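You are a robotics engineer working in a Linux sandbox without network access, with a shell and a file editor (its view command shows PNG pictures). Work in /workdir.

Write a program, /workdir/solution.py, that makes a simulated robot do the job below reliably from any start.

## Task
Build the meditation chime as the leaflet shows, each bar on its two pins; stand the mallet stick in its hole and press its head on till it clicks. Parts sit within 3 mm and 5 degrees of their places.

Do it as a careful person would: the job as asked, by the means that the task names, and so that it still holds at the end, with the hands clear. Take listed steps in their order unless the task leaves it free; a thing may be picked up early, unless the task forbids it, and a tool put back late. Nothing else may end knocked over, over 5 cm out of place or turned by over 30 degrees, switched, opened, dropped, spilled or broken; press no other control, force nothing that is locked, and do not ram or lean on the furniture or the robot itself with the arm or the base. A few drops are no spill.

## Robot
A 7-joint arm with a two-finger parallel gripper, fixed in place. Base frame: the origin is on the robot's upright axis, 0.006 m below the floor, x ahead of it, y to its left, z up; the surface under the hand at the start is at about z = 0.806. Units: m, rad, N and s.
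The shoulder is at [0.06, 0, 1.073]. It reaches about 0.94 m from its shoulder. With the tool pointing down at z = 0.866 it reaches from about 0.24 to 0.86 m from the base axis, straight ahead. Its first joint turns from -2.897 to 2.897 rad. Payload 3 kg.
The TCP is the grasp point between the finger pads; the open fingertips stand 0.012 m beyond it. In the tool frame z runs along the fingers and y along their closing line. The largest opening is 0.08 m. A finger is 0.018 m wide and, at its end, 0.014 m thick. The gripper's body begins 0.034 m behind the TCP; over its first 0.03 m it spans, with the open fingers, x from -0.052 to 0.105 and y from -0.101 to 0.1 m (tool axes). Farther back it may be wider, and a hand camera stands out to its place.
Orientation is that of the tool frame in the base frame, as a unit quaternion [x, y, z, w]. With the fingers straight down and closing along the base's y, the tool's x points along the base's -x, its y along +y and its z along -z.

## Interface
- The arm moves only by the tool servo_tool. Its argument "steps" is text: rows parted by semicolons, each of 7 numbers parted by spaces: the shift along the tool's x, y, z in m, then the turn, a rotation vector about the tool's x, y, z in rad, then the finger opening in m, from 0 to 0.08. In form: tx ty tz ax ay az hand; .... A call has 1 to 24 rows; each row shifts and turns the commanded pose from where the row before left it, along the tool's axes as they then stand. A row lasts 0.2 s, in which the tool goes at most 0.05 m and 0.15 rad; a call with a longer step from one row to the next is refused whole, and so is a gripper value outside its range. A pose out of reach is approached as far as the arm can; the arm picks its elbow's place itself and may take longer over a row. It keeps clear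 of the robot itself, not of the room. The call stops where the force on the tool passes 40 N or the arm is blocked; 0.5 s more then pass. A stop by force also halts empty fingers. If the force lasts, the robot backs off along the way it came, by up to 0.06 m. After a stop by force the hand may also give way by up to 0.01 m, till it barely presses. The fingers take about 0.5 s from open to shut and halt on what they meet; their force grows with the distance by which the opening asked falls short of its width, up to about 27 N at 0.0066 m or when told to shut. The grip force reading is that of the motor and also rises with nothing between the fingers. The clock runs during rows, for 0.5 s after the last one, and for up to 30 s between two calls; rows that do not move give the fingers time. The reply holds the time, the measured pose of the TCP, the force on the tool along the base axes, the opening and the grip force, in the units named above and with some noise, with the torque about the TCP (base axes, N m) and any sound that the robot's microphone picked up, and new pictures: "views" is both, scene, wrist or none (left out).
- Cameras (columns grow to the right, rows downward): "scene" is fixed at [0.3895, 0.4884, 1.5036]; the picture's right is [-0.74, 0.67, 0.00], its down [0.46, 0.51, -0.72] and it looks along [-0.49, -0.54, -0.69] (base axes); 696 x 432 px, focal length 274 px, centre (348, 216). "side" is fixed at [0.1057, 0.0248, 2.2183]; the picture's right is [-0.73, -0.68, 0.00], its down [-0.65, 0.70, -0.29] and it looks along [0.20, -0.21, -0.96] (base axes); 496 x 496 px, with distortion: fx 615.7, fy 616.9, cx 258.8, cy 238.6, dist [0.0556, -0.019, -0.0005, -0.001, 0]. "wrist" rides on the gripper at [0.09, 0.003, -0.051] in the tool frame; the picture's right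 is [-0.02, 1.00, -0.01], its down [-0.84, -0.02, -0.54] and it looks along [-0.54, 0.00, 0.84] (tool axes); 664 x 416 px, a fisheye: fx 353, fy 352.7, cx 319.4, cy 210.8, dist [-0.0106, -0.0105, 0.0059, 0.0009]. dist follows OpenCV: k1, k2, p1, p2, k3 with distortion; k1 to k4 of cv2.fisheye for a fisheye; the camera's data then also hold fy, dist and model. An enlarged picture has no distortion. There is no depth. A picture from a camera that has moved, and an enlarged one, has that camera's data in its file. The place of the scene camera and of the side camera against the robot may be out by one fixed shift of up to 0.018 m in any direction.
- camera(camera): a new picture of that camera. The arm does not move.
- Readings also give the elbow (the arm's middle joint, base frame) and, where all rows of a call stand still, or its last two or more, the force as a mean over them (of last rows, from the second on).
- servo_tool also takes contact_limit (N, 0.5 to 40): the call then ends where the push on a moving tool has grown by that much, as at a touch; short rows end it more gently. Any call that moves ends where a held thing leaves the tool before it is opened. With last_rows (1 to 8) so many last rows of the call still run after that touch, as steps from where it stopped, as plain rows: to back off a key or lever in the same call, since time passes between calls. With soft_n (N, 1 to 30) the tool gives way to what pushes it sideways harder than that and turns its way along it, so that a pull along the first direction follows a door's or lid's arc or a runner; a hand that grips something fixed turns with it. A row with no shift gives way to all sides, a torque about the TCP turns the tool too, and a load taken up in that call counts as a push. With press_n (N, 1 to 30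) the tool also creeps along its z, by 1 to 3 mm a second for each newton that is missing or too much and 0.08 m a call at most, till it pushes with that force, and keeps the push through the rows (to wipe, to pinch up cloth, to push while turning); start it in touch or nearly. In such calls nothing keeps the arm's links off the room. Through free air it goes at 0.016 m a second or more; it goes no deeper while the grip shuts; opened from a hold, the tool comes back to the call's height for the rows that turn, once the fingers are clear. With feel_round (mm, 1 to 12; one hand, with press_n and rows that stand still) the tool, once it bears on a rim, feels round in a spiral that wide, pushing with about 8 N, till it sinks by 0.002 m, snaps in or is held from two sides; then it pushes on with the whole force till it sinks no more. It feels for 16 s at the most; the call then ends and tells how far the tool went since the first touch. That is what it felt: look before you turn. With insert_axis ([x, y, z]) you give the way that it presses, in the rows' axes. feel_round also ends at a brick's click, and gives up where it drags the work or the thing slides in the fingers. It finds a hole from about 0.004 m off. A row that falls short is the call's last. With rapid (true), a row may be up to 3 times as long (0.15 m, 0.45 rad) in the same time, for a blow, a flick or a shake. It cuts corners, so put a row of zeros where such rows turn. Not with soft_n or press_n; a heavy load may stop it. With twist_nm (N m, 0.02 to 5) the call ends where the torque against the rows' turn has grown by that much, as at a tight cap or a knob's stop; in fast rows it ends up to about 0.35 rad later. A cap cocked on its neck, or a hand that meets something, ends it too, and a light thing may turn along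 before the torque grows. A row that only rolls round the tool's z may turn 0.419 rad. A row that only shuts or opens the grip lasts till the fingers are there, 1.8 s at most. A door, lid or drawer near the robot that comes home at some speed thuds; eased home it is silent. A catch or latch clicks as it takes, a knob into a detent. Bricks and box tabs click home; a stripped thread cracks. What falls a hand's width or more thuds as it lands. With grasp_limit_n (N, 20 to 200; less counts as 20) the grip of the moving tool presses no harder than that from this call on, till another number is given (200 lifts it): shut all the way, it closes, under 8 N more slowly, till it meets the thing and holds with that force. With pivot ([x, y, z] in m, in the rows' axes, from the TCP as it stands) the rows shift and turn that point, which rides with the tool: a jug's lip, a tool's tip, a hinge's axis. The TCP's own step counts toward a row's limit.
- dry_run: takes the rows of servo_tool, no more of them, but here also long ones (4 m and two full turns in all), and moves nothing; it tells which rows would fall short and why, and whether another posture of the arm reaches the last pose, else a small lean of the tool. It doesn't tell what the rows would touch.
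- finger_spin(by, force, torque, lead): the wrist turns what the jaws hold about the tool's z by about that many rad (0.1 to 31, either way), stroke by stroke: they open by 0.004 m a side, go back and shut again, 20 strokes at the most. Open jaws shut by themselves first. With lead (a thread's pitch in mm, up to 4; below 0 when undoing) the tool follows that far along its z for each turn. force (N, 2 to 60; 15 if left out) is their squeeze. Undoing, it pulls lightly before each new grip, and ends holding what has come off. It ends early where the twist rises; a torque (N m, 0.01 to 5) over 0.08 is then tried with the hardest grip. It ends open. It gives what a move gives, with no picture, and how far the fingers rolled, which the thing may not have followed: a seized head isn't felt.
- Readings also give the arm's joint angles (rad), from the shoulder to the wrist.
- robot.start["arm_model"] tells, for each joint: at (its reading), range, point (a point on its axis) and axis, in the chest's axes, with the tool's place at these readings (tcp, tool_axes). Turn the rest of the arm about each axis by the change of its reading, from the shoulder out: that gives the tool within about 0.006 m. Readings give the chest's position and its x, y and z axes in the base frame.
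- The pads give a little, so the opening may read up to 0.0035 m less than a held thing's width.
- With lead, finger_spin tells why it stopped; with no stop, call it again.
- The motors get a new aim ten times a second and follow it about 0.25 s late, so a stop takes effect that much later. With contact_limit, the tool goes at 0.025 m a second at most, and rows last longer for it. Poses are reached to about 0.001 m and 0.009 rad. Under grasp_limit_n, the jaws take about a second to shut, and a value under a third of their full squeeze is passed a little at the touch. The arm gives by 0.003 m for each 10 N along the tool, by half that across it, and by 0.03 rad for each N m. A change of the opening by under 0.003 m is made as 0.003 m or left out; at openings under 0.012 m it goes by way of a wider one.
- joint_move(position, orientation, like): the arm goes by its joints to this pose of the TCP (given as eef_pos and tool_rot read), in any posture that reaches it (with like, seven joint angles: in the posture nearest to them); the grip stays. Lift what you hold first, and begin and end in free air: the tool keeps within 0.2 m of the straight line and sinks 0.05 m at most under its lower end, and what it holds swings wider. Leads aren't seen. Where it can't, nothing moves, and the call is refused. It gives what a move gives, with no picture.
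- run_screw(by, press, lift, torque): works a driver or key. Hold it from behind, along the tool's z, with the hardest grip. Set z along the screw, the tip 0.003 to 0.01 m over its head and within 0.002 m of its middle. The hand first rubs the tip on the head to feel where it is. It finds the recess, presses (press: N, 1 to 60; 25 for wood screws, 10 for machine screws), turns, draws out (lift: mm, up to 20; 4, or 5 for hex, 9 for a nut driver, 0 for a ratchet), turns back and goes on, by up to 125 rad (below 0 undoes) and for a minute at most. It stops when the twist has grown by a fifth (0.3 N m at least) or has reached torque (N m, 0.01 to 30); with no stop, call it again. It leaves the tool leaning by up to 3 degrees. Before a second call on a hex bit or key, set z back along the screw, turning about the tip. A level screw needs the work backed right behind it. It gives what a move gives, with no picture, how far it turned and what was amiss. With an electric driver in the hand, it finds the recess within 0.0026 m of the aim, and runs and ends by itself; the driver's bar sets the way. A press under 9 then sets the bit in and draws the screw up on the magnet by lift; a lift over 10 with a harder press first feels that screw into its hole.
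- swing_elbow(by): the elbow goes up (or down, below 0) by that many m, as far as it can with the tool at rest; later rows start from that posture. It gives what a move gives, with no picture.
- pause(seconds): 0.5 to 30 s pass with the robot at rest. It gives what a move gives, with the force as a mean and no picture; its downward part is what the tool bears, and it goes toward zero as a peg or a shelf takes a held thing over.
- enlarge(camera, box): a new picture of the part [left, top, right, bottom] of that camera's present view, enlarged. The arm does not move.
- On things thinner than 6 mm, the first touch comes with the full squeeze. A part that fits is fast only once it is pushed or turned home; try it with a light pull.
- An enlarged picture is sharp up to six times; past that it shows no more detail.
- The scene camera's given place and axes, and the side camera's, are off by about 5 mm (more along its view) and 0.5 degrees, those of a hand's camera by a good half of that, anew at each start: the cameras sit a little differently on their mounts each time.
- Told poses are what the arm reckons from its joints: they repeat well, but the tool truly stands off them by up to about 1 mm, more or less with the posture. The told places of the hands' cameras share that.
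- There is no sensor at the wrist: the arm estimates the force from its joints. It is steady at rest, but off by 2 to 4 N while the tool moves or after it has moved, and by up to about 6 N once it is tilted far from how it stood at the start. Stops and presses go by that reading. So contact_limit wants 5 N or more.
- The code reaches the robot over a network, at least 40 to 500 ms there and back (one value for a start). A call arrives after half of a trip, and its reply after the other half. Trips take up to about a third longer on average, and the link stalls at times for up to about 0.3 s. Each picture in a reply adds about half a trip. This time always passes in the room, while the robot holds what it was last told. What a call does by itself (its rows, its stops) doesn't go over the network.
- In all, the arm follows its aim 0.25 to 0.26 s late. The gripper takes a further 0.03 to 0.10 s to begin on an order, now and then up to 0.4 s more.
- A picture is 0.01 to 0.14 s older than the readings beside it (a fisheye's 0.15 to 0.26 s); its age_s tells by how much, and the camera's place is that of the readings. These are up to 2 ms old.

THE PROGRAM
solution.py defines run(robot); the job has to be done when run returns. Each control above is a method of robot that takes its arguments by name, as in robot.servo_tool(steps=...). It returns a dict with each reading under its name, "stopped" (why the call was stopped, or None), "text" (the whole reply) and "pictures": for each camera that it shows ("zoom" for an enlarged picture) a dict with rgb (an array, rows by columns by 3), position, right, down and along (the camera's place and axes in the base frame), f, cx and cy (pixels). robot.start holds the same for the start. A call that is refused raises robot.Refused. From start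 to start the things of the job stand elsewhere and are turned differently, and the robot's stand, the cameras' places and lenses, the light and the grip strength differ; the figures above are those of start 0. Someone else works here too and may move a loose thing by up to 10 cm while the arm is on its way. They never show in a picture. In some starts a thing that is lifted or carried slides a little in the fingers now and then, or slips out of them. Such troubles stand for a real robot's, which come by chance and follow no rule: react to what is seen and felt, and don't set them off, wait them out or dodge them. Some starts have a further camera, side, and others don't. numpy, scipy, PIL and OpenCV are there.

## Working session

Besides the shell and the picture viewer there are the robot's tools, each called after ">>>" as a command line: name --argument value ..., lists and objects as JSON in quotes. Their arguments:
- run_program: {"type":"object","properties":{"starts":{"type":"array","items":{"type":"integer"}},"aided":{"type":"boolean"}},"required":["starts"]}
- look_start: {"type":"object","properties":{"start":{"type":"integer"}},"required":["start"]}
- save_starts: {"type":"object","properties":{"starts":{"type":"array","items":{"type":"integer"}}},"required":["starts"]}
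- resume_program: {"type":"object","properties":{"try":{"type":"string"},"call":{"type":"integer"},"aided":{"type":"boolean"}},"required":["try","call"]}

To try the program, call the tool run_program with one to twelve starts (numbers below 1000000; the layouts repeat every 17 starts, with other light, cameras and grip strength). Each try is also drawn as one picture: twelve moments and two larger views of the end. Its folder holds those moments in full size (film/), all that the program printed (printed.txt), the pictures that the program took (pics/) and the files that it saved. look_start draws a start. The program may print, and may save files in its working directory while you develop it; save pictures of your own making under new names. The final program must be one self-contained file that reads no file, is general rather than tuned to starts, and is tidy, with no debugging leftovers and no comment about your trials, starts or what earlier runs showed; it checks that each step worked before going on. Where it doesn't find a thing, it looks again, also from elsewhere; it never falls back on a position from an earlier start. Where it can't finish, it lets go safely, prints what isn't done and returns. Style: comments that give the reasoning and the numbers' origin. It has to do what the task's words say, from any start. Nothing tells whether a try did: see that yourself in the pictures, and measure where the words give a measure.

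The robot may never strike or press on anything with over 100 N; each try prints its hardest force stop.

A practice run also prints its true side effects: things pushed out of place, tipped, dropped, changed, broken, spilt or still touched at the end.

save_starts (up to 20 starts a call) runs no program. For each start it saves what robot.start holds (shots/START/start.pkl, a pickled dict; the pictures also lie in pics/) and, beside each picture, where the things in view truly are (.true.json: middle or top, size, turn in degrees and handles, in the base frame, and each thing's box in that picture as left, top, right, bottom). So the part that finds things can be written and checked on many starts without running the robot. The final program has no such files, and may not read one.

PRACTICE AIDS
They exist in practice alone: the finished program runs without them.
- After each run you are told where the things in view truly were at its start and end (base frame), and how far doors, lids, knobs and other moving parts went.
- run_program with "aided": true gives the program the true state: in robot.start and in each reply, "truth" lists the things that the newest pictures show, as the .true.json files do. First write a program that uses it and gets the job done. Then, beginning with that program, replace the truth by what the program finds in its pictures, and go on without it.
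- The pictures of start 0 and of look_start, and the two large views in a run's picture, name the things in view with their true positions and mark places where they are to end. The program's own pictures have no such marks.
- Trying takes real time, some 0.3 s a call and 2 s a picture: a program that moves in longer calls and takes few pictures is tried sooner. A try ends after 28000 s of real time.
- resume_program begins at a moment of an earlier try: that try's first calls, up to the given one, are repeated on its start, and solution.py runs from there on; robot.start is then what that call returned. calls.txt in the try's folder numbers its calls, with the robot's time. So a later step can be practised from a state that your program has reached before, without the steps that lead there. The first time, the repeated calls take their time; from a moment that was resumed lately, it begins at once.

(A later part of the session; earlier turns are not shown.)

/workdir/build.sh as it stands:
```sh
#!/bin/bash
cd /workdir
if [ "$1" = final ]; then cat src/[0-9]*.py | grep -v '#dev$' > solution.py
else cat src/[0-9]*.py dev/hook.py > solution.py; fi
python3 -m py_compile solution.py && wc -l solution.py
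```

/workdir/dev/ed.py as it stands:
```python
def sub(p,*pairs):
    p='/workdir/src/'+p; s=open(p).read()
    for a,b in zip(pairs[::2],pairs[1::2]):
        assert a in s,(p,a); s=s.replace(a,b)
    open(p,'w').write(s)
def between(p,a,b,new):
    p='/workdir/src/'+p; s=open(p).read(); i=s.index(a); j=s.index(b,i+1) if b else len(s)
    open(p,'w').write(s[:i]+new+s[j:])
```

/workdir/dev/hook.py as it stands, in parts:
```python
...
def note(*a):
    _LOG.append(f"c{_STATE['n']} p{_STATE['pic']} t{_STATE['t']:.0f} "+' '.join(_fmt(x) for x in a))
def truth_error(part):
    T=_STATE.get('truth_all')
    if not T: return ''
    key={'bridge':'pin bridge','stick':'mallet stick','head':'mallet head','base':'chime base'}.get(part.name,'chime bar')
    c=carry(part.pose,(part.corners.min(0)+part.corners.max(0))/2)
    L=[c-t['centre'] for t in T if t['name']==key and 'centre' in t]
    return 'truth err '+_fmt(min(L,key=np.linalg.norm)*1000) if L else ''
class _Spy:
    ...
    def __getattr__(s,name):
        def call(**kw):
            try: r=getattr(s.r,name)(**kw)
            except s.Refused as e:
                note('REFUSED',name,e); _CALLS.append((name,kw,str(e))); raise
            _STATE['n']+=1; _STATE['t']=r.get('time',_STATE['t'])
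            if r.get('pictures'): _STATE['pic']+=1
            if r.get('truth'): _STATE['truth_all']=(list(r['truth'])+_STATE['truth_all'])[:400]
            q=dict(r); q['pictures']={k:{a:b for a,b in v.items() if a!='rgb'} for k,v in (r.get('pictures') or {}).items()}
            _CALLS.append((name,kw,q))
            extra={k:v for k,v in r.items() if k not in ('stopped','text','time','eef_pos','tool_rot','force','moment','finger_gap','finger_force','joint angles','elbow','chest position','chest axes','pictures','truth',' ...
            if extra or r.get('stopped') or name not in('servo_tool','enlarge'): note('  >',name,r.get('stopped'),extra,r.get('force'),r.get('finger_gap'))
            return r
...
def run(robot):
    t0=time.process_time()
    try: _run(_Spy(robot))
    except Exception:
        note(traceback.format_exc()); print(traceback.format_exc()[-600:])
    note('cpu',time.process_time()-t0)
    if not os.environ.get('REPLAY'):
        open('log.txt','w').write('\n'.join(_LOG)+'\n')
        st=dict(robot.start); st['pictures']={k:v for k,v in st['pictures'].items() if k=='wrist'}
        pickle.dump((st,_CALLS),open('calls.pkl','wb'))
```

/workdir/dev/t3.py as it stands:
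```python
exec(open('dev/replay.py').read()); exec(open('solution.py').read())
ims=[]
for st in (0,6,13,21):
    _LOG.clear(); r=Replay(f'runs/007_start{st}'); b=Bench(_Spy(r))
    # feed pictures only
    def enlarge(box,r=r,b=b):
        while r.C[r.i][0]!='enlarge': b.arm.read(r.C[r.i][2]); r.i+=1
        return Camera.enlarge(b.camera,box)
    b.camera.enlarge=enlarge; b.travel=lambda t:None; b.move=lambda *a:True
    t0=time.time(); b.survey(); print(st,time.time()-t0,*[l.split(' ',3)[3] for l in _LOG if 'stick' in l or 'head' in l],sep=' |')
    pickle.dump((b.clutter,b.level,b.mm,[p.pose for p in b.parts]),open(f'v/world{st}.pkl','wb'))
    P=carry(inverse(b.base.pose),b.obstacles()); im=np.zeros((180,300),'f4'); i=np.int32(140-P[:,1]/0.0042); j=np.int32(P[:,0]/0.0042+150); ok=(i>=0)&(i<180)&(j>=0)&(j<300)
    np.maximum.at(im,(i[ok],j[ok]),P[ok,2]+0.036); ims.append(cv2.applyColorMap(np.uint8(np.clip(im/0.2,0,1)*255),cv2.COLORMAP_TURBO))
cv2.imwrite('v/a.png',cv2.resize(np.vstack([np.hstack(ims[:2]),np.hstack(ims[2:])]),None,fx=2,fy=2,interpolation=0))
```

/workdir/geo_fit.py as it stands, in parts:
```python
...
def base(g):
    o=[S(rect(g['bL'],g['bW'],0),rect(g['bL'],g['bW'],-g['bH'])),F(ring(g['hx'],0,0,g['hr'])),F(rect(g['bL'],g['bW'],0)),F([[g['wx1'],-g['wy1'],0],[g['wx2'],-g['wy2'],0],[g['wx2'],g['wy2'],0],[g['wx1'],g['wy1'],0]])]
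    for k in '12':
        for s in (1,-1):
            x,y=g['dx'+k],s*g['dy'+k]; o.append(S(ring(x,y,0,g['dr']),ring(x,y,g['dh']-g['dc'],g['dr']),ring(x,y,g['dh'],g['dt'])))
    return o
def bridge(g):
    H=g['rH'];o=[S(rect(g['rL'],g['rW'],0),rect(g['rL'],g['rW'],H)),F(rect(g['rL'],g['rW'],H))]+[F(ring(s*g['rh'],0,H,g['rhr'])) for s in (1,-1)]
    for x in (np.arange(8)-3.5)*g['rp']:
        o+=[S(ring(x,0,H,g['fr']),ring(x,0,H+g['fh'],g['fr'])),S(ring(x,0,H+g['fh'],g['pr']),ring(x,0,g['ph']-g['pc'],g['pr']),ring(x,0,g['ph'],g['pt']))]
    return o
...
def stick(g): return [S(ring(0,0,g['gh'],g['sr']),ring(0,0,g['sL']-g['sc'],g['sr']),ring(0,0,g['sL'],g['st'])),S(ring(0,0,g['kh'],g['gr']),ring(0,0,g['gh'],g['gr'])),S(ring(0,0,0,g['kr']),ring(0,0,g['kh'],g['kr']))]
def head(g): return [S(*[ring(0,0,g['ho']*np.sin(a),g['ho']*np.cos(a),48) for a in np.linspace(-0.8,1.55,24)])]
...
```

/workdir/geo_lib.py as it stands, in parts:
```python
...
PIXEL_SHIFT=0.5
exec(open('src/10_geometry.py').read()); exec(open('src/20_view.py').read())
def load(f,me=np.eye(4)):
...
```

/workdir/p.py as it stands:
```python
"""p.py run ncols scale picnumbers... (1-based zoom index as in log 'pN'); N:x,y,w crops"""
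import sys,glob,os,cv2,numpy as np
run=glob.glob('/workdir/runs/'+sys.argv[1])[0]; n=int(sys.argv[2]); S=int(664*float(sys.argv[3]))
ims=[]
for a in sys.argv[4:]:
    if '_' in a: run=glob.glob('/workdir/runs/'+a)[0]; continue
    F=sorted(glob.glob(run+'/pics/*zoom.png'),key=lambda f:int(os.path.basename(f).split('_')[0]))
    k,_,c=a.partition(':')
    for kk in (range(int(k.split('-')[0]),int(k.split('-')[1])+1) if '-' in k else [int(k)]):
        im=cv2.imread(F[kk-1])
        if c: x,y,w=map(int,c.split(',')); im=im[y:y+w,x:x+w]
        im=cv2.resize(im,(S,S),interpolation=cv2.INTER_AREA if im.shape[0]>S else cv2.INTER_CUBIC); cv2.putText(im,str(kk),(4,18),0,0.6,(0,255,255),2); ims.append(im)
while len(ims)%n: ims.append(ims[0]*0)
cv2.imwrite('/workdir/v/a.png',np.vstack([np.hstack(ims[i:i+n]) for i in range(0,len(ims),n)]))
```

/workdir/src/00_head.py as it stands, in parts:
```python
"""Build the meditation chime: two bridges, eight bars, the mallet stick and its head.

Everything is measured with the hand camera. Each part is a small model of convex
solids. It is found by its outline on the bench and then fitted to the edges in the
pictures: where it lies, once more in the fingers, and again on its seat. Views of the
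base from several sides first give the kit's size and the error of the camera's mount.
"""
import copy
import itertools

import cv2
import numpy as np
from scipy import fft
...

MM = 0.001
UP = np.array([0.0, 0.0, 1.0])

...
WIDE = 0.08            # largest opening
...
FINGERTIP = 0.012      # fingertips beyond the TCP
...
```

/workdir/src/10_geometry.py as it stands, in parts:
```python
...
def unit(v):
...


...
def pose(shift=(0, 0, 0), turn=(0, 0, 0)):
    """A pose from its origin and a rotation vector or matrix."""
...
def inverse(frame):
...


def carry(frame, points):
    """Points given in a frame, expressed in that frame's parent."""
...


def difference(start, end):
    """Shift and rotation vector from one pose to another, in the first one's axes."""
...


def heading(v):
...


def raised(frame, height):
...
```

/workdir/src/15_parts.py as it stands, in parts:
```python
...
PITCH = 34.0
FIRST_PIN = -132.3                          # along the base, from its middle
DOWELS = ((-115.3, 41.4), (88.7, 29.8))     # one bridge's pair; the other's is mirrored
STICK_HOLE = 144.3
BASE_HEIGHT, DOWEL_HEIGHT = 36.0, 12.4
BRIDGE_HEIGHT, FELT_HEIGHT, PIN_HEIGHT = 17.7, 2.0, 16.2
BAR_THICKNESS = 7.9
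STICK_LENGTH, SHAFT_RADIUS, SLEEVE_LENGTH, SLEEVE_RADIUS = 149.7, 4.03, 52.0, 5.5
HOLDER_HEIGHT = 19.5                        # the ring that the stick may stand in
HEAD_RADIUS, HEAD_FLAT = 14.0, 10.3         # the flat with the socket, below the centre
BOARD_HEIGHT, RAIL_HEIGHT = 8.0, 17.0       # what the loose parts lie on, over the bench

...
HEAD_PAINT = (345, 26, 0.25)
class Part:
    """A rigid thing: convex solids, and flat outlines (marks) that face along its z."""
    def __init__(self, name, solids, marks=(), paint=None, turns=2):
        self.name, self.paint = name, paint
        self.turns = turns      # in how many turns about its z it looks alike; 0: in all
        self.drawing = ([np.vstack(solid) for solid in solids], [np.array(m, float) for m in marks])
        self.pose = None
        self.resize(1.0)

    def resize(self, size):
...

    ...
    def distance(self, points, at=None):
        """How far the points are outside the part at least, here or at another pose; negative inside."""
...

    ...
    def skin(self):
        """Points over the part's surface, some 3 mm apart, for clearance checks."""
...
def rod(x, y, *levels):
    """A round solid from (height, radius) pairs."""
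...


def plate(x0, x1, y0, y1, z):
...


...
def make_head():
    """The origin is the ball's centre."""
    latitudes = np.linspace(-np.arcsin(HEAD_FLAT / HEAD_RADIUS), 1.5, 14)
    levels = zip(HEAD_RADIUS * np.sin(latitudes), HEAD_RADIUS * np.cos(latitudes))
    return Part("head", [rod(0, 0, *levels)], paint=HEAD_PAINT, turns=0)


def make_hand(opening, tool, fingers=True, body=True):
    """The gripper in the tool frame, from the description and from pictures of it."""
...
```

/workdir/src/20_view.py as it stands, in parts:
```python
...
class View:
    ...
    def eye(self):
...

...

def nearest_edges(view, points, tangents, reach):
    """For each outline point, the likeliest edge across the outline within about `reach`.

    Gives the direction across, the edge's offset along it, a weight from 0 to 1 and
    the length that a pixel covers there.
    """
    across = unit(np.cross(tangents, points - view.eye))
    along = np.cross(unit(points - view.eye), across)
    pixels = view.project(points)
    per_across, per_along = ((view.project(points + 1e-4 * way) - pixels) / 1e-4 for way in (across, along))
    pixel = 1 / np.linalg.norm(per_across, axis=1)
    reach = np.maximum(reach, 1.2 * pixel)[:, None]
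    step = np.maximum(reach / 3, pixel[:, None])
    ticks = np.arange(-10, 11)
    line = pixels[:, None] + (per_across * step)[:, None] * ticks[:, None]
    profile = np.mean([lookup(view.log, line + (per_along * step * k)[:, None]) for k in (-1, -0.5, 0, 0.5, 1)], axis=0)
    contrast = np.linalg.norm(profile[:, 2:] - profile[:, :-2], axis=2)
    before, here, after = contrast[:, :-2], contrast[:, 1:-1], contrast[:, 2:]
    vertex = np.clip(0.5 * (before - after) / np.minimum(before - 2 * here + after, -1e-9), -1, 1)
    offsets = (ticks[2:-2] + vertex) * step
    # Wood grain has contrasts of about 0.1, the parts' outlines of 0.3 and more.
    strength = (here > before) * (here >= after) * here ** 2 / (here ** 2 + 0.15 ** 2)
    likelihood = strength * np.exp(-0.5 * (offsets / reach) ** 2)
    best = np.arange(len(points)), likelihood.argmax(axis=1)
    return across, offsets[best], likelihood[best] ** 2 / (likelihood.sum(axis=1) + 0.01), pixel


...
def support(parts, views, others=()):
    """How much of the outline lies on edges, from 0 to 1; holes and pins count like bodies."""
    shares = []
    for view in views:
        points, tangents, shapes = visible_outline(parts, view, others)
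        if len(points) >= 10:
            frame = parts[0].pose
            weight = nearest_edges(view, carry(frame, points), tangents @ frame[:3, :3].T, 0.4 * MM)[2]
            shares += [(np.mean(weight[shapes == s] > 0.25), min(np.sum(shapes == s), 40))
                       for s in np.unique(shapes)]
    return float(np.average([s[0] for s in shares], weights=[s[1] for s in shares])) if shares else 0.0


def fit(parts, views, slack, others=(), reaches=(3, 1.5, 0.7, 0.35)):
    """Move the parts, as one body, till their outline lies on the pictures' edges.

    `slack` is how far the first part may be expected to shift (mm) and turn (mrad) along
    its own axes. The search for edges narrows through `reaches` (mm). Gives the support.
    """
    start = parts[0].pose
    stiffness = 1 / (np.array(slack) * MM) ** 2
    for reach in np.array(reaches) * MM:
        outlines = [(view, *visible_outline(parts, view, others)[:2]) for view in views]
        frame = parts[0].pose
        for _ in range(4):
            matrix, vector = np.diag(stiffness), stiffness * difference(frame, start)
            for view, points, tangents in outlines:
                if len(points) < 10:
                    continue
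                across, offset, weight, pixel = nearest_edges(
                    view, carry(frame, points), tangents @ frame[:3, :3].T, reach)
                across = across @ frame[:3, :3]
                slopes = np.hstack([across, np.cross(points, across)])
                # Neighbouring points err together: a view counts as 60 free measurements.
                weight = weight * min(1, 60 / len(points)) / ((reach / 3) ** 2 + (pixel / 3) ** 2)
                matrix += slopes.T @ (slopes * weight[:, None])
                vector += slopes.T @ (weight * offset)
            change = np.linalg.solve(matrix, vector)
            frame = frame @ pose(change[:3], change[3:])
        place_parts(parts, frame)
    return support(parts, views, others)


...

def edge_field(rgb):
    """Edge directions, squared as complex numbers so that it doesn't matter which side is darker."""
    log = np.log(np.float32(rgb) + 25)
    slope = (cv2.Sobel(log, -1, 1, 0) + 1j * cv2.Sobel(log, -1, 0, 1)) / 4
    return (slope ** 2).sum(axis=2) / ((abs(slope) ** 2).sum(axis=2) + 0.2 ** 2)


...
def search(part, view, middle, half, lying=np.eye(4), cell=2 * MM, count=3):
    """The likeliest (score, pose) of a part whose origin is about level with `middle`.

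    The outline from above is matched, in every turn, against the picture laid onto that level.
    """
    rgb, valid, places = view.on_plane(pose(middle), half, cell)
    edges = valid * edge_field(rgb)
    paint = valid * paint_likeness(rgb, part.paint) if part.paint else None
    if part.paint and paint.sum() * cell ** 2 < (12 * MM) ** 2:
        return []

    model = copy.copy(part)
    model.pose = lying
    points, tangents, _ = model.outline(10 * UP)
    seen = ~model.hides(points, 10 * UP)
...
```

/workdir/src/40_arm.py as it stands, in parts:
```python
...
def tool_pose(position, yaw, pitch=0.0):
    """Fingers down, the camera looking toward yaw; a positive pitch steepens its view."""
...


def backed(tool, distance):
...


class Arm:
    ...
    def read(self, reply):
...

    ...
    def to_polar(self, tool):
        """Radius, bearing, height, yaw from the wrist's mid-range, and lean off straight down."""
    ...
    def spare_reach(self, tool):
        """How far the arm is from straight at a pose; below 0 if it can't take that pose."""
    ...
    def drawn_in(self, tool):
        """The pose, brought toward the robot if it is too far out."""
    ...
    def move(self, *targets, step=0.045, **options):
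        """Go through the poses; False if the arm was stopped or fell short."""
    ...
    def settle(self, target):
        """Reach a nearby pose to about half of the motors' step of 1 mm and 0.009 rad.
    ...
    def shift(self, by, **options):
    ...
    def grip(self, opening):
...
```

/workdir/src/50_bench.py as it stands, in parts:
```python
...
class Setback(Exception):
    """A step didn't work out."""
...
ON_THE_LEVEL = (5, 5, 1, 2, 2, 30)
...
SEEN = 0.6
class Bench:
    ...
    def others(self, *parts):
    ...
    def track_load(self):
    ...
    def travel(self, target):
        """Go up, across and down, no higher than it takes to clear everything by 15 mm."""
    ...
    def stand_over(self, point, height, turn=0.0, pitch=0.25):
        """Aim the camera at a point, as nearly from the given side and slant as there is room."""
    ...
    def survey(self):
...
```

View /workdir/v/a.png

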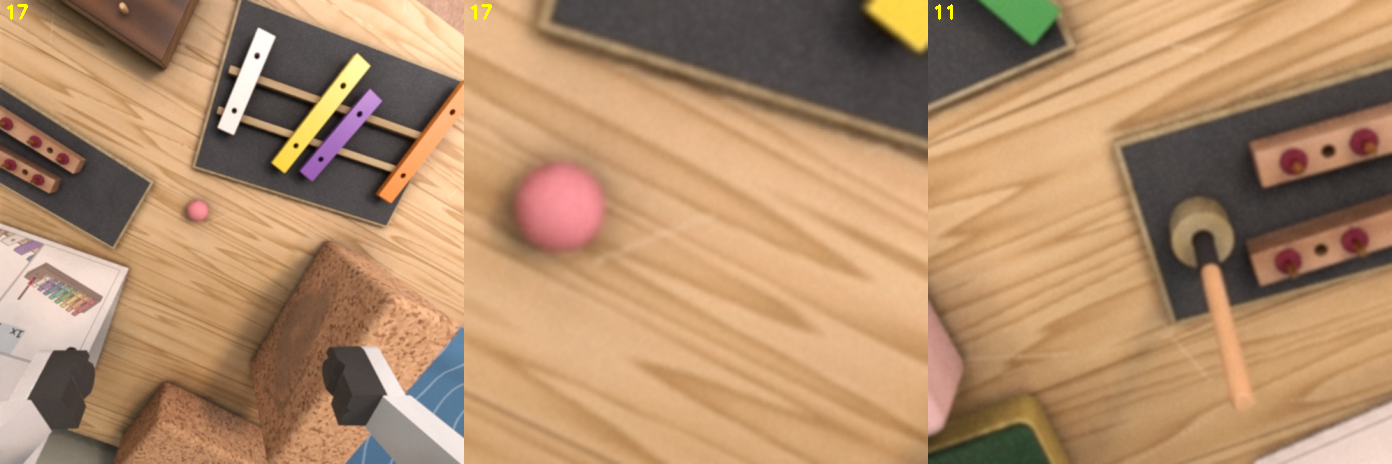

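```bash
cd /workdir; python3 - <<'E'
exec(open('/workdir/dev/ed.py').read())
sub('15_parts.py','''        self.pose = None
        self.resize(1.0)''','''        self.tint = np.eye(3)   # how contrasts in red, green and blue count for its edges
        self.pose = None
        self.resize(1.0)''','''    return Part("head", [rod(0, 0, *levels)], paint=HEAD_PAINT, turns=0)
''','''    head = Part("head", [rod(0, 0, *levels)], paint=HEAD_PAINT, turns=0)
    # The ball is as bright as the wood and ringed by its shadow: only its pinkness outlines it.
    pink = unit(np.array([1.0, -2.0, 1.0]))
    head.tint = 0.3 * np.eye(3) + 2 * np.outer(pink, pink)
    return head
''')
sub('20_view.py','def nearest_edges(view, points, tangents, reach):','def nearest_edges(view, points, tangents, reach, tint):',
'np.linalg.norm(profile[:, 2:] - profile[:, :-2], axis=2)','np.linalg.norm((profile[:, 2:] - profile[:, :-2]) @ tint, axis=2)',
'''            weight = nearest_edges(view, carry(frame, points), tangents @ frame[:3, :3].T, 0.4 * MM)[2]''',
'''            weight = nearest_edges(view, carry(frame, points), tangents @ frame[:3, :3].T, 0.4 * MM, parts[0].tint)[2]''',
'tangents @ frame[:3, :3].T, reach)','tangents @ frame[:3, :3].T, reach, parts[0].tint)',
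'def edge_field(rgb):','def edge_field(rgb, tint=np.eye(3)):','''    log = np.log(np.float32(rgb) + 25)
    slope''','''    log = np.log(np.float32(rgb) + 25) @ tint
    slope''','valid * edge_field(rgb)','valid * edge_field(rgb, part.tint)')
E
cat > src/60_grasp.py <<'E'
# ---------------------------------------------------------------------------
# Choosing a grasp
# ---------------------------------------------------------------------------

# `hold` is the tool's pose in the part's frame; `cost` is about mm off the ideal grasp.
Grasp = collections.namedtuple("Grasp", "cost hold width opening")


def by_fingertips(tip, yaw, pitch=0.0, roll=0.0):
    """The tool pose with the middle between the fingertips at a point."""
    return backed(tool_pose(tip, yaw, pitch) @ pose(turn=(roll, 0, 0)), FINGERTIP)


def off_the_floor(tool, opening, floor):
    """The tool pose, raised if a corner of a fingertip would come within 1.5 mm of the floor."""
    corners = plate(-9, 9, -opening / 2 / MM - 14.3, opening / 2 / MM + 14.3, 12) * MM
    return raised(tool, max(0, floor + 1.5 * MM - carry(tool, corners)[:, 2].min()))


def beam_grasps(part, depth):
    """Across a bar or a bridge, best at the middle, where its weight doesn't turn it."""
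    length, width, _ = np.ptp(part.corners, axis=0)
    floor = part.corners[:, 2].min()
    # Both pads must still meet the part when the hand is rolled: a bar is too thin for much.
    rolls = np.array([0, 1, -1, 2, -2]) * -floor / width / 6.5
    # The spare opening, and how far off the middle: a finger may have to pass close to one side.
    plays = ((14, 0), (8, 0), (5, 0), (10, 3), (10, -3), (10, 4.2), (10, -4.2))
    for along, yaw, pitch, roll, (play, aside) in itertools.product(
            (0, 0.125, -0.125, 0.25, -0.25, 0.38, -0.38), (0, np.pi), (0, 0.15, -0.15, 0.3, -0.3), rolls, plays):
        opening = width + play * MM + abs(roll) * depth
        hold = off_the_floor(by_fingertips((along * length, aside * MM, -depth), yaw, pitch, roll), opening, floor)
        cost = abs(along) * length / MM / 4 + 30 * abs(pitch) + 45 * abs(roll) + 6 / (play / 2 - abs(aside))
        yield Grasp(cost, hold, width, opening)


def stick_grasps(mm):
    """By the top end, which then still ends 20 mm short of the palm."""
    for yaw, pitch in itertools.product(np.arange(12) * np.pi / 6, (0, 0.2, -0.2, 0.4, -0.4)):
        yield Grasp(40 * abs(pitch), by_fingertips((0, 0, -26 * MM), yaw, pitch), 2 * SHAFT_RADIUS * mm, 0.04)


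def head_grasps(mm):
    """With the ball's centre in the pads' groove, 8 mm from their tips."""
    width = 2 * HEAD_RADIUS * mm
    for yaw, pitch, play in itertools.product(np.arange(24) * np.pi / 12, np.arange(-4, 6) * 0.1, (16, 8)):
        hold = backed(by_fingertips((0, 0, 0), yaw, pitch), -8 * MM)
        hold = off_the_floor(hold, width + play * MM, -HEAD_FLAT * mm)
        yield Grasp(30 * abs(pitch) + 16 / play, hold, width, width + play * MM)


class Planner:
    """Weighs tool poses by the room for the hand there and by the arm's reach."""

    def __init__(self, bench, part):
        self.bench, self.arm = bench, bench.arm
        self.skins = np.vstack([other.skin() for other in bench.others(part)])
        self.body = make_hand(0, None, fingers=False)
        self.fingers = functools.lru_cache(None)(lambda opening: make_hand(opening, None, body=False))

    def strain(self, tool):
        """The cost of a nearly straight arm, which is inexact, and of turning the wrist far."""
        spare = self.arm.spare_reach(tool)
        turn = self.arm.to_polar(tool)[3] - self.arm.to_polar(self.arm.aim)[3]
        return np.inf if spare < 0 else max(0, 30 - spare / MM) / 2 + abs(turn) / 4

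    def crowding(self, tool, opening):
        """The cost of coming close to things, here and on the last 4 cm of the way in."""
        def shortfall(part, points, wanted):
            gap = min(part.distance(points, backed(tool, back)).min(initial=1) for back in (0, 0.04)) / MM
            return max(0, wanted - gap) * 12 / wanted + 3 * max(0, -gap)

        skins = self.skins[np.linalg.norm(self.skins[:, :2] - tool[:2, 3], axis=1) < 0.17]
        close = skins[np.linalg.norm(skins - tool[:3, 3], axis=1) < 0.07]
        lowest = carry(tool, self.body.corners)[:, 2].min()
        # Modelled parts are known to 1 or 2 mm, the clutter's points to 5 mm or so.
        return (shortfall(self.fingers(opening), close, 2) + shortfall(self.body, skins[skins[:, 2] > lowest - 0.01], 6)
                + shortfall(self.fingers(opening), self.bench.clutter, 8) + shortfall(self.body, self.bench.clutter, 14)
                + 3 * max(0, RAIL_HEIGHT + HOLDER_HEIGHT / 2 - (lowest - self.bench.level) / MM))

    def best(self, options):
        """The cheapest of some (part's pose, grasp) pairs."""
        options = sorted(options, key=lambda option: option[1].cost)
        least, best = np.inf, None
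        for at, grasp in options:
            if grasp.cost >= least:
                break
            cost = grasp.cost + self.strain(at @ grasp.hold)
            if cost < least:
                cost += self.crowding(at @ grasp.hold, grasp.opening)
            if cost < least:
                least, best = cost, (at, grasp)
        if best is None:
            raise Setback("it is out of the arm's reach")
        note("plan", least, best[1].cost, best[1].hold[:3, 3] * 1000, self.arm.to_polar(best[0] @ best[1].hold)[3:] * 57.3, best[1].opening * 1000)  #dev
        return best


E
cat > src/70_job.py <<'E'
# ---------------------------------------------------------------------------
# The job
# ---------------------------------------------------------------------------

TOUCH = 8       # N; the force reading errs by up to 4 N while the arm moves


class Job(Bench):

    def seat(self, part):
        """The pose in which the part belongs."""
        if part in self.bridges:
            first, last = np.array(DOWELS) * (1, 2 * self.bridges.index(part) - 1)
            return self.base.pose @ pose(np.r_[(first + last) / 2, BRIDGE_HEIGHT] * self.mm, (0, 0, heading(last - first)))
        if part in self.bars:
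            along = FIRST_PIN + PITCH * self.bars.index(part)
            return self.base.pose @ pose(np.array([along, 0, BRIDGE_HEIGHT + FELT_HEIGHT + BAR_THICKNESS]) * self.mm)
        if part is self.stick:
            return self.base.pose @ pose(np.array([STICK_HOLE, 0, STICK_LENGTH - HOLE_DEPTH]) * self.mm)
        return self.stick.pose @ pose(UP * (HEAD_FLAT - SOCKET_DEPTH) * self.mm)

    def grasps(self, part):
        if part is self.stick:
            return stick_grasps(self.mm)
        if part is self.head:
            return head_grasps(self.mm)
        return beam_grasps(part, 6 * MM if part in self.bars else 13 * MM)

    def refit(self, part, views, slack=(5, 5, 4, 20, 20, 50), **options):
        if part is self.head:
            slack = (*slack[:3], 0.1, 0.1, 0.1)
        before = part.pose  #dev
        seen = fit([part], views, slack, self.others(part), **options)
        note("refit", part.name, seen, difference(before, part.pose) * 1000, truth_error(part))  #dev
        return seen

    def refit_chime(self, views):
        before = self.base.pose  #dev
        seen = fit(self.built, views, ON_THE_LEVEL, self.others(*self.built))
        note("chime", seen, difference(before, self.base.pose) * 1000, truth_error(self.base))  #dev
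        return seen

    def pick(self, part):
        options = list(self.grasps(part))
        _, grasp = Planner(self, part).best((part.pose, grasp) for grasp in options)
        self.arm.opening = WIDE
        self.travel(self.arm.drawn_in(backed(part.pose @ grasp.hold, 0.1)))
        views = [self.camera.view()]
        if self.refit(part, views, reaches=(5, 3, 1.5, 0.7, 0.35)) < SEEN:
            raise Setback(f"the {part.name} isn't where it was")
        _, grasp = Planner(self, part).best((part.pose, grasp) for grasp in options)
        depth = part.corners[:, 2].max() - carry(grasp.hold, (0, 0, FINGERTIP))[2]
        self.arm.opening = grasp.opening
        self.travel(self.arm.drawn_in(backed(part.pose @ grasp.hold, 0.07)))
        if not self.move(backed(part.pose @ grasp.hold, depth + 12 * MM), contact_limit=TOUCH):
            raise Setback(f"something is in the way to the {part.name}")
        views.append(self.camera.view())
        self.refit(part, views)
        if support([part], views[1:], self.others(part)) < SEEN:
            raise Setback(f"the {part.name} isn't where it was")
        tool = part.pose @ grasp.hold
        self.arm.settle(backed(tool, depth + 5 * MM))
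        if not self.arm.shift(tool[:3, 2] * (depth + 5 * MM), step=0.003, contact_limit=TOUCH):
            raise Setback(f"something is in the way to the {part.name}")
        note("at grasp", difference(tool, self.arm.tool) * 1000, self.arm.force)  #dev
        self.arm.grip(0)
        note("gripped", self.arm.gap * 1000, grasp.width * 1000, self.arm.reply["finger_force"], self.arm.force)  #dev
        if not -4 * MM < self.arm.gap - grasp.width < 2 * MM:
            raise Setback(f"the fingers missed the {part.name}")
        self.held, self.in_hand = part, inverse(self.arm.tool) @ part.pose
        self.square_up()
        self.move(self.arm.drawn_in(raised(self.arm.aim, 0.035)), step=0.01)

    def square_up(self):
        """The closing pads centre a part and turn it parallel to themselves."""
        place, axes = self.in_hand[:3, 3], self.in_hand[:3, :3]
        if self.held.turns:
            turn = np.cross(axes[:, 1] * np.sign(axes[1, 1]), (0, 1, 0))
        else:
            turn = np.cross((0, 1, 0), axes[:, 2]) * axes[1, 2] * (self.held is self.stick)
        self.in_hand = pose(place * (1, 0, 1), turn) @ pose(turn=axes)

    def measure_load(self, view):
        self.refit(self.held, [view], (3, 3, 3, 30, 30, 30) if not self.held.turns else (3, 1, 2, 10, 50, 10))
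        self.in_hand = inverse(self.arm.tool) @ self.held.pose
        note("in hand", self.in_hand[:3, 3] * 1000, self.in_hand[:3, 2] * 1000)  #dev

    def place(self, part):
        spins = [pose(turn=(0, 0, angle)) for angle in np.linspace(0, 2 * np.pi, part.turns or 12, endpoint=False)]
        opening = self.arm.gap + 10 * MM
        _, grasp = Planner(self, part).best((self.seat(part), Grasp(0, spin @ inverse(self.in_hand), 0, opening)) for spin in spins)
        spin = grasp.hold @ self.in_hand

        def tool_for(offset):
            return self.seat(part) @ pose(offset) @ spin @ inverse(self.in_hand)

        if part in self.bridges:
            peg, beside = DOWEL_HEIGHT, (-0.05 * np.sign((spin @ inverse(self.in_hand))[0, 0]) * -1, 0.04 - 0.08 * self.bridges.index(part), 0.08)
        elif part in self.bars:
            peg, beside = PIN_HEIGHT - FELT_HEIGHT, (-0.028, 0, 0.045)
        elif part is self.stick:
            peg, beside = HOLE_DEPTH, (0, 0, 0.075)
        else:
            peg, beside = SOCKET_DEPTH, (0, 0, 0.07)
        peg *= self.mm
        self.travel(tool_for(beside))
        views = [self.camera.view()]
        self.measure_load(views[0])
        self.refit_chime(views)
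        if part is self.head:
            self.refit(self.stick, views + self.stick_views)
        self.move(tool_for((0, 0, peg + 0.02)), tool_for((0, 0, peg + 0.008)), step=0.02)
        views.append(self.camera.view())
        self.measure_load(views[1])
        self.refit_chime(views)
        if part is self.head:
            self.refit(self.stick, views + self.stick_views)
        self.arm.settle(tool_for((0, 0, peg + 0.004)))
        short = 0
        if part in self.bars[1:]:
            fingers = make_hand(opening, None, body=False).corners
            short = 1.2 * MM - carry(inverse(self.in_hand), fingers)[:, 2].min()
        else:
            short = -2 * MM if part.turns else -15 * MM
        down = -self.seat(part)[:3, 2]
        self.arm.shift(down * (peg + 0.004 - short), step=0.002, contact_limit=TOUCH if part is not self.head else 30)
        self.track_load()
        note("lowered", difference(self.seat(part) @ spin, part.pose) * 1000, short * 1000, self.arm.force)  #dev
        view = self.camera.view()
        self.measure_load(view)
        self.refit_chime([view])
        note("lowered, seen", difference(self.seat(part) @ spin, part.pose) * 1000)  #dev
        self.held = None
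        self.arm.grip(opening)
        self.move(backed(self.arm.aim, 0.03), step=0.015)
        self.arm.opening = WIDE
        self.move(backed(self.arm.aim, 0.07))
        view = self.camera.view()
        part.pose = self.seat(part)
        self.refit_chime([view])
        part.pose = self.seat(part)
        self.refit(part, [view], (5, 5, 8, 30, 30, 50), reaches=(5, 3, 1.5, 0.7, 0.35))
        if not part.turns:
            self.stick_views = [view]
            for turn in (-0.9, 0.9):
                if self.stand_over(part.place - UP * 0.03, 0.14, turn, -0.2):
                    self.stick_views.append(self.camera.view())
            self.refit(part, self.stick_views, (5, 5, 8, 30, 30, 50), reaches=(5, 3, 1.5, 0.7, 0.35))
        note("SEATED", part.name, difference(self.seat(part), part.pose) * 1000)  #dev
        self.built.append(part)

    def build(self):
        self.survey()
        self.bridges.sort(key=lambda bridge: np.linalg.norm(bridge.place - self.base.place))
        for part in (*self.bridges, *self.bars, self.stick, self.head):
            note("=====", part.name)  #dev
            self.pick(part)
            self.place(part)


E
cat > src/90_run.py <<'E'
def run(robot):
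    Job(robot).build()
E
python3 - <<'E'
exec(open('/workdir/dev/ed.py').read())
sub('00_head.py','import copy\n','import collections\nimport copy\nimport functools\n')
sub('15_parts.py','STICK_HOLE = 144.3','STICK_HOLE, HOLE_DEPTH = 144.3, 25.0','BOARD_HEIGHT, RAIL','SOCKET_DEPTH = 12.0\nBOARD_HEIGHT, RAIL')
E
./build.sh; python3 dev/t3.py | tr '|' '\n' | grep spotted
```

```text
1245 solution.py
spotted stick 1.54 truth err [-0.8 -1.3 -0.1] 
spotted head 1.80 truth err [-0.4 -1.4 0.4]
spotted stick 1.90 truth err [-0.5 -0.1 3.0] 
spotted head 1.94 truth err [0.7 -0.2 0.7]
spotted stick 1.70 truth err [-0.7 0.6 -0.1] 
spotted head 1.77 truth err [-1.7 0.7 1.2]
spotted stick 1.83 truth err [-1.3 0.4 2.6] 
spotted head 1.89 truth err [-1.4 -0.1 0.3]
```

>>> run_program --starts '[4,13]' --aided true

```text
start 4: the program ran to its end; ended at 94 s after 52 calls; force stops 0; side effects: none; picture: runs/008_start4/film.png
truly, at the start (base frame, m): chime base middle [0.421, -0.02, 0.821], turned -92.0 degrees; pin bridge middle [0.593, -0.009, 0.821], turned 87.0 degrees; pin bridge middle [0.644, -0.004, 0.821], turned -100.0 degrees; chime bar middle [0.475, 0.407, 0.817], turned 71.0 degrees; chime bar middle [0.375, -0.311, 0.817], turned 101.0 degrees; chime bar middle [0.453, 0.297, 0.817], turned -94.0 degrees; chime bar middle [0.437, 0.215, 0.817], turned -83.0 degrees; chime bar middle [0.376, -0.232, 0.817], turned -104.0 degrees; chime bar middle [0.445, 0.337, 0.817], turned 84.0 degrees; chime bar middle [0.374, -0.409, 0.817], turned 102.0 degrees; chime bar middle [0.371, -0.358, 0.817], turned 90.0 degrees; mallet stick middle [0.611, -0.194, 0.88], turned 28.0 degrees; mallet head middle [0.638, 0.271, 0.808], turned 164.0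 degrees; bar board middle [0.451, 0.311, 0.804], turned -99.0 degrees; bridge board middle [0.621, -0.01, 0.81], turned -93.0 degrees
truly, at the end (base frame, m): chime base middle [0.421, -0.02, 0.821], turned -92.0 degrees; pin bridge middle [0.584, -0.038, 0.821], turned 87.0 degrees; pin bridge middle [0.644, -0.004, 0.821], turned -100.0 degrees; chime bar middle [0.475, 0.407, 0.817], turned 71.0 degrees; chime bar middle [0.375, -0.311, 0.817], turned 101.0 degrees; chime bar middle [0.453, 0.297, 0.817], turned -94.0 degrees; chime bar middle [0.437, 0.215, 0.817], turned -83.0 degrees; chime bar middle [0.376, -0.232, 0.817], turned -104.0 degrees; chime bar middle [0.445, 0.337, 0.817], turned 84.0 degrees; chime bar middle [0.374, -0.409, 0.817], turned 102.0 degrees; chime bar middle [0.371, -0.358, 0.817], turned 90.0 degrees; mallet stick middle [0.611, -0.194, 0.88], turned 28.0 degrees; mallet head middle [0.638, 0.271, 0.808], turned 164.0 degrees; bridge board middle [0.621, -0.01, 0.81], turned -93.0 degrees; chime leaflet middle [0.804, -0.039, 0.928], turned -95.0 degrees; middle bench drawer middle [0.517, -0.025, 0.664], slid to 0.0 (shut 0.0, open 0.36)
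truly, parts that move: middle bench drawer slides from 0 (shut) to 360 (open) mm: 0 at the start, 0 to 0 on the way, 0 at the end; add key slides from 0 (shut) to 2 (open) mm: -0 at the start, -0 to -0 on the way, -0 at the end; start key slides from 0 (shut) to 2 (open) mm: -0 at the start, -0 to -0 on the way, -0 at the end
Traceback (most recent call last):
  File "solution.py", line 1238, in run
    try: _run(_Spy(robot))
         ~~~~^^^^^^^^^^^^^
  File "solution.py", line 1201, in run
    Job(robot).build()
    ~~~~~~~~~~~~~~~~^^
  File "solution.py", line 1196, in build
    self.pick(part)
    ~~~~~~~~~^^^^^^
  File "solution.py", line 1099, in pick
    raise Setback(f"the {part.name} isn't where it was")
<run_path>.Setback: the bridge isn't where it was

start 13: the program ran to its end; ended at 282 s after 150 calls; force stops 0; side effects: ch bar yellow is still touched; picture: runs/008_start13/film.png
truly, at the start (base frame, m): chime base middle [0.534, 0.178, 0.824], turned -79.0 degrees; pin bridge middle [0.706, 0.246, 0.825], turned 88.0 degrees; pin bridge middle [0.762, 0.231, 0.825], turned 95.0 degrees; chime bar middle [0.475, 0.592, 0.82], turned -103.0 degrees; chime bar middle [0.568, -0.229, 0.82], turned 107.0 degrees; chime bar middle [0.538, -0.171, 0.82], turned 88.0 degrees; chime bar middle [0.534, -0.133, 0.82], turned 88.0 degrees; chime bar middle [0.491, 0.477, 0.82], turned -78.0 degrees; chime bar middle [0.511, 0.404, 0.82], turned 82.0 degrees; chime bar middle [0.508, 0.533, 0.82], turned -83.0 degrees; chime bar middle [0.527, -0.053, 0.82], turned -80.0 degrees; mallet stick middle [0.756, 0.064, 0.887], turned -75.0 degrees; mallet head middle [0.681, 0.435, 0.82], turned -100.0 degrees; bar board middle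 [0.495, 0.512, 0.807], turned -83.0 degrees
truly, at the end (base frame, m): chime base middle [0.534, 0.178, 0.824], turned -79.0 degrees; pin bridge middle [0.493, 0.183, 0.856], turned 105.0 degrees; pin bridge middle [0.568, 0.199, 0.856], turned 98.0 degrees; chime bar middle [0.501, 0.316, 0.842], turned -175.0 degrees; chime bar middle [0.513, 0.281, 0.851], turned -168.0 degrees; chime bar middle [0.538, -0.171, 0.82], turned 88.0 degrees; chime bar middle [0.534, -0.133, 0.82], turned 88.0 degrees; chime bar middle [0.491, 0.477, 0.82], turned -78.0 degrees; chime bar middle [0.511, 0.404, 0.82], turned 82.0 degrees; chime bar middle [0.508, 0.533, 0.82], turned -83.0 degrees; chime bar middle [0.527, -0.053, 0.82], turned -80.0 degrees; mallet stick middle [0.756, 0.064, 0.887], turned -75.0 degrees; mallet head middle [0.681, 0.435, 0.82], turned -100.0 degrees; bar board middle [0.548, -0.148, 0.807], turned -86.0 degrees; hold timer middle [0.725, -0.188, 0.827], turned -85.0 degrees; add key middle [0.728, -0.148, 0.857], slid to -0.0 (shut 0.0, open 0.002)
truly, parts that move: middle bench drawer slides from 0 (shut) to 360 (open) mm: 0 at the start, 0 to 0 on the way, 0 at the end; add key slides from 0 (shut) to 2 (open) mm: -0 at the start, -0 to -0 on the way, -0 at the end; start key slides from 0 (shut) to 2 (open) mm: -0 at the start, -0 to -0 on the way, -0 at the end; mat spray trigger turns from 0 (shut) to 20 (open) degrees: -0 at the start, -0 to -0 on the way, -0 at the end; clear key slides from 0 (shut) to 2 (open) mm: -0 at the start, -0 to -0 on the way, -0 at the end
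Traceback (most recent call last):
  File "solution.py", line 1238, in run
    try: _run(_Spy(robot))
         ~~~~^^^^^^^^^^^^^
  File "solution.py", line 1201, in run
    Job(robot).build()
    ~~~~~~~~~~~~~~~~^^
  File "solution.py", line 1196, in build
    self.pick(part)
    ~~~~~~~~~^^^^^^
  File "solution.py", line 1103, in pick
    raise Setback(f"something is in the way to the {part.name}")
<run_path>.Setback: something is in the way to the yellow bar
```

```bash
cd /workdir; sed -i 's/print(traceback.format_exc()\[-600:\])/print(traceback.format_exc()[-120:])/' dev/hook.py; sed -n '/=====/,$p' runs/008_start13/log.txt | grep -v -E "^ |travel at|Traceback" | cut -d' ' -f2,4- | cut -c1-170; sed -n '/=====/,$p' runs/008_start4/log.txt | head -5; grep "spotted bridge" runs/008_start4/log.txt
```

```text
p22 ===== bridge
p22 plan 1.16 0.86 [-0.0 0.0 -1.0] [22.7 -0.1 -0.0 0.0] 33.39
p23 refit bridge 1.00 [-0.1 0.1 0.3 -4.2 0.6 0.5] truth err [-0.1 -0.3 -1.1]
p23 plan 0.86 0.86 [-0.0 0.0 -1.0] [22.7 -0.1 -0.3 0.0] 33.39
p24 refit bridge 1.00 [0.0 -0.0 0.1 1.3 -0.2 -0.0] truth err [-0.1 -0.3 -1.0]
p24 settled 2 [-0.1 -0.1 -0.1 3.8 2.7 -0.4]
p24 at grasp [-0.3 -0.6 1.0 3.8 2.7 -0.4] [-1.0 -0.1 0.3]
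p24 gripped 18.90 19.39 39.00 [-1.5 -0.2 0.6]
p24 plan 0.06 0 [-0.3 0.0 -2.0] [36.8 -0.2 -0.0 0.0] 28.90
p25 refit bridge 0.99 [0.4 -0.4 -0.1 5.9 -3.3 1.2] truth err [0.3 0.5 -1.3]
p25 in hand [-0.1 -0.4 -1.9] [6.0 -5.9 -1000.0]
p25 chime 1.00 [-0.2 0.0 -0.2 0.0 0.5 0.4] truth err [-1.0 -0.5 0.9]
p26 refit bridge 0.98 [-0.0 0.3 0.0 2.0 3.1 2.0] truth err [0.0 0.5 -0.8]
p26 in hand [-0.1 -0.1 -1.9] [2.9 -7.9 -1000.0]
p26 chime 0.83 [-0.2 0.3 0.2 -6.1 1.3 0.8] truth err [-0.8 -0.3 1.1]
p26 settled 0 [0.4 0.1 0.3 0.9 -0.5 -4.4]
p26 lowered [-0.2 0.3 0.1 -0.9 -0.5 4.4] -2.00 [-2.5 -0.2 6.3]
p27 refit bridge 0.99 [-0.0 -0.7 -0.1 -3.9 1.1 -0.4] truth err [0.4 0.8 -0.8]
p27 in hand [-0.1 -0.8 -1.8] [1.8 -4.0 -1000.0]
p27 chime 0.99 [-1.0 0.6 -0.2 3.7 -1.8 -0.6] truth err [-0.4 0.8 0.9]
p27 lowered, seen [-1.3 0.3 0.4 -1.2 -1.4 4.6]
p28 chime 0.93 [1.2 -0.4 0.1 -2.0 0.9 0.5] truth err [-0.6 -0.5 1.0]
p28 refit bridge 1.00 [0.6 -0.0 0.3 7.9 -1.9 4.3] truth err [0.3 0.3 -0.7]
p28 SEATED bridge [0.6 -0.0 0.3 7.9 -1.9 4.3]
p28 ===== bridge
p28 plan 1.25 0.86 [-0.0 0.0 -1.0] [32.1 -0.1 -0.1 0.0] 33.39
p29 refit bridge 1.00 [-0.2 0.3 0.3 -1.6 -0.6 1.4] truth err [0.2 0.1 -1.1]
p29 plan 0.86 0.86 [-0.0 0.0 -1.0] [32.2 -0.1 -0.2 0.0] 33.39
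p30 refit bridge 0.99 [-0.1 0.0 -0.3 1.4 -1.6 -0.1] truth err [0.2 -0.0 -1.3]
p30 settled 3 [0.1 -0.1 0.2 -4.0 0.2 3.2]
p30 at grasp [0.2 -0.2 -1.1 8.8 -0.6 3.2] [-1.3 0.4 3.7]
p30 gripped 18.80 19.39 39.20 [0.9 1.2 2.7]
p30 plan 0.00 0 [0.0 -0.0 0.4] [32.0 -0.0 0.3 0.0] 28.80
p31 refit bridge 1.00 [0.3 -0.7 0.4 14.4 1.5 2.1] truth err [-0.2 0.3 -0.6]
p31 in hand [-0.3 -0.7 -0.0] [-0.8 -14.4 -999.9]
p31 chime 0.99 [0.0 -0.2 0.0 -0.4 0.9 -0.1] truth err [-0.7 -0.5 1.0]
p32 refit bridge 1.00 [-0.0 0.2 0.0 1.7 0.6 1.4] truth err [-0.1 -0.1 -0.5]
p32 in hand [-0.3 -0.5 -0.1] [-1.4 -16.2 -999.9]
p32 chime 0.61 [0.3 0.1 0.1 0.3 -0.6 -1.0] truth err [-0.6 -0.7 1.1]
p32 settled 2 [-0.1 0.3 -0.0 1.4 -1.2 -0.2]
p32 lowered [0.0 -0.0 0.8 -4.3 -0.9 0.2] -2.00 [-1.4 -0.1 5.2]
p33 refit bridge 0.99 [-0.2 -0.1 -0.1 -1.4 1.0 -0.1] truth err [0.3 -0.2 -0.6]
p33 in hand [-0.1 -0.6 0.0] [-2.4 -14.7 -999.9]
p33 chime 0.94 [0.2 0.1 0.2 0.6 0.6 0.7] truth err [-0.5 -0.9 1.3]
p33 lowered, seen [0.0 -0.1 0.4 -5.1 0.7 -0.5]
p34 chime 0.99 [-0.1 0.1 -0.6 0.3 0.7 -0.2] truth err [-0.5 -0.8 0.7]
p34 refit bridge 1.00 [0.1 -0.2 0.8 4.8 -3.3 0.2] truth err [0.1 -0.3 -0.8]
p34 SEATED bridge [0.1 -0.2 0.8 4.8 -3.3 0.2]
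p34 ===== red bar
p34 plan 1.02 0.86 [-0.0 0.0 6.0] [67.8 0.6 -0.5 0.0] 35.49
p35 refit red bar 1.00 [-0.4 0.4 1.6 -6.6 3.6 2.1] truth err [-0.1 0.6 -0.7]
p35 plan 0.86 0.86 [-0.0 0.0 6.0] [67.9 1.0 -0.8 0.0] 35.49
p36 refit red bar 1.00 [0.1 0.0 -0.3 6.1 -6.0 0.1] truth err [-0.3 0.5 -1.0]
p36 settled 1 [0.2 0.4 0.2 -0.7 3.0 -2.3]
p36 at grasp [0.6 -0.1 0.2 -2.6 3.3 -2.3] [-0.6 -0.4 1.0]
p36 gripped 20.70 21.49 38.70 [-0.5 -0.2 1.1]
p36 plan 0.20 0 [0.6 0.0 5.9] [21.3 -0.1 0.2 0.0] 30.70
p37 refit red bar 1.00 [0.0 -0.7 -0.2 3.6 -3.9 -1.8] truth err [-0.4 0.4 -0.4]
p37 in hand [-0.6 -0.7 6.2] [7.0 -3.6 -1000.0]
p37 chime 1.00 [-0.4 1.4 0.2 0.2 0.6 0.5] truth err [0.8 -0.2 1.0]
p38 refit red bar 1.00 [-0.0 0.3 -0.4 2.8 0.0 0.6] truth err [-0.4 -0.5 -1.5]
p38 in hand [-0.6 -0.4 6.6] [6.9 -6.4 -1000.0]
p38 chime 0.97 [0.0 -0.3 -0.3 0.9 0.2 -0.5] truth err [0.5 -0.2 0.7]
p38 settled 3 [-0.6 -0.3 -0.1 -0.4 3.7 -0.6]
p38 lowered [-0.1 -0.9 -1.3 0.4 3.7 0.6] -2.00 [-0.4 -0.2 0.7]
p39 refit red bar 1.00 [0.0 -0.1 0.2 1.2 -2.0 2.6] truth err [0.1 0.1 -0.9]
p39 in hand [-0.6 -0.5 6.4] [9.0 -7.6 -999.9]
p39 chime 0.98 [-0.1 -0.1 -0.0 -1.2 0.1 -0.2] truth err [0.4 -0.2 0.7]
p39 lowered, seen [-0.1 -1.1 -1.1 0.3 1.8 3.4]
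p40 chime 0.98 [0.1 0.4 -0.2 0.1 0.1 0.4] truth err [0.8 -0.2 0.5]
p40 refit red bar 0.29 [0.7 1.0 7.2 -26.7 11.4 80.9] truth err [0.4 -0.6 7.2]
p40 SEATED red bar [0.7 1.0 7.2 -26.7 11.4 80.9]
p40 ===== orange bar
p40 plan 0.96 0.86 [-0.0 0.0 6.0] [-2.9 -1.2 0.1 0.0] 35.49
p41 refit orange bar 1.00 [-0.7 0.2 0.4 7.3 0.7 3.5] truth err [-1.0 -0.7 -0.9]
p41 plan 0.86 0.86 [-0.0 0.0 6.0] [-2.6 -0.8 0.2 0.0] 35.49
p42 refit orange bar 1.00 [0.1 0.1 -0.2 18.7 -4.1 -0.3] truth err [-0.9 -0.6 -1.1]
p42 settled 2 [0.1 -0.0 -0.5 -4.4 -1.7 -1.2]
p42 at grasp [0.0 0.0 -0.5 -4.4 -1.7 -1.2] [0.6 1.0 1.5]
p42 gripped 20.50 21.49 38.90 [0.4 0.9 1.8]
p42 plan 11.87 0 [0.0 0.0 6.7] [24.8 0.2 0.3 -0.0] 30.50
p43 refit orange bar 1.00 [0.3 -0.3 -1.3 -3.7 -2.3 2.9] truth err [0.3 0.0 -1.1]
p43 in hand [-0.3 -0.3 8.0] [0.6 3.7 -1000.0]
p43 chime 0.95 [-0.1 -0.3 0.1 0.1 0.1 0.4] truth err [0.5 -0.2 0.6]
p44 refit orange bar 1.00 [-0.2 -0.0 0.3 1.3 0.8 -0.3] truth err [-0.0 -0.1 -1.1]
p44 in hand [-0.1 -0.3 7.8] [-0.2 2.4 -1000.0]
p44 chime 0.94 [0.1 -0.5 0.2 1.2 -0.9 -1.7] truth err [0.1 -0.5 0.8]
p44 settled 3 [0.1 0.1 0.7 0.7 0.9 1.7]
p44 lowered [0.0 -0.0 4.7 -0.7 0.9 -1.7] 5.51 [-0.6 1.0 1.2]
p45 refit orange bar 1.00 [0.2 -0.2 0.0 -0.0 -1.9 2.3] truth err [0.3 0.2 -1.2]
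p45 in hand [-0.3 -0.5 7.7] [1.7 2.4 -1000.0]
p45 chime 0.89 [-0.1 0.2 -0.1 -1.0 1.2 1.2] truth err [0.2 -0.3 0.7]
p45 lowered, seen [0.1 -0.1 4.7 -1.6 0.2 -0.6]
p46 chime 0.91 [0.1 0.1 -0.4 -0.1 -0.6 -0.3] truth err [0.3 -0.4 0.3]
p46 refit orange bar 0.95 [1.3 0.8 -3.8 13.8 105.8 4.6] truth err [1.2 -0.6 6.8]
p46 SEATED orange bar [1.3 0.8 -3.8 13.8 105.8 4.6]
p46 ===== yellow bar
p46 plan 14.51 7.50 [0.0 4.2 6.0] [-26.7 -1.8 0.1 0.0] 31.49
p47 refit yellow bar 1.00 [0.4 -0.5 0.3 -5.5 -4.1 0.2] truth err [-1.0 -0.5 -1.2]
p47 plan 17.04 7.50 [0.0 4.2 6.0] [-26.7 -1.5 0.3 0.0] 31.49
p48 refit yellow bar 1.00 [0.1 -0.1 -0.1 -13.7 1.3 0.1] truth err [-1.0 -0.4 -1.3]
p48 settled 0 [-0.5 -0.3 -0.4 1.9 2.9 -2.7]
p48   > servo_tool stopped in row 4: the force on the tool changed by as much as was asked; the commanded pose now lies on the row's line, as far along as the tool got {'
p48 move failed stopped in row 4: the force on the tool changed by as much as was asked; the commanded pose now lies on the row's line, as far along as the tool got [-1.2
something in the way to the yellow bar

p48 cpu 30.03
c47 p22 t64 ===== bridge
c47 p22 t64 plan 1.25 0.86 [-0.0 0.0 -1.0] [42.7 -0.1 0.2 0.0] 32.44
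c47 p22 t64 travel at 289.35
c49 p23 t90 refit bridge 0.99 [-0.2 0.5 0.5 -4.8 -2.5 0.1] truth err [0.0 0.6 0.2]
c49 p23 t90 plan 0.86 0.86 [-0.0 0.0 -1.0] [42.8 0.0 -0.1 0.0] 32.44
c47 p22 t64 spotted bridge 1.60 truth err [0.6 0.8 -0.3]
c47 p22 t64 spotted bridge 1.52 truth err [0.1 0.6 -0.3]
```

```bash
cd /workdir; grep -o "stopped in row 4.*" runs/008_start13/log.txt | head -1; python3 p.py 008_start13 4 0.5 23 24 25 26 27 28 47 48
```

```text
stopped in row 4: the force on the tool changed by as much as was asked; the commanded pose now lies on the row's line, as far along as the tool got {'stopped in row 4': "the force on the tool changed by as much as was asked; the commanded pose now lies on the row's line, as far along as the tool got"} [-0.8, 1.2, 2.4] 0.03
```

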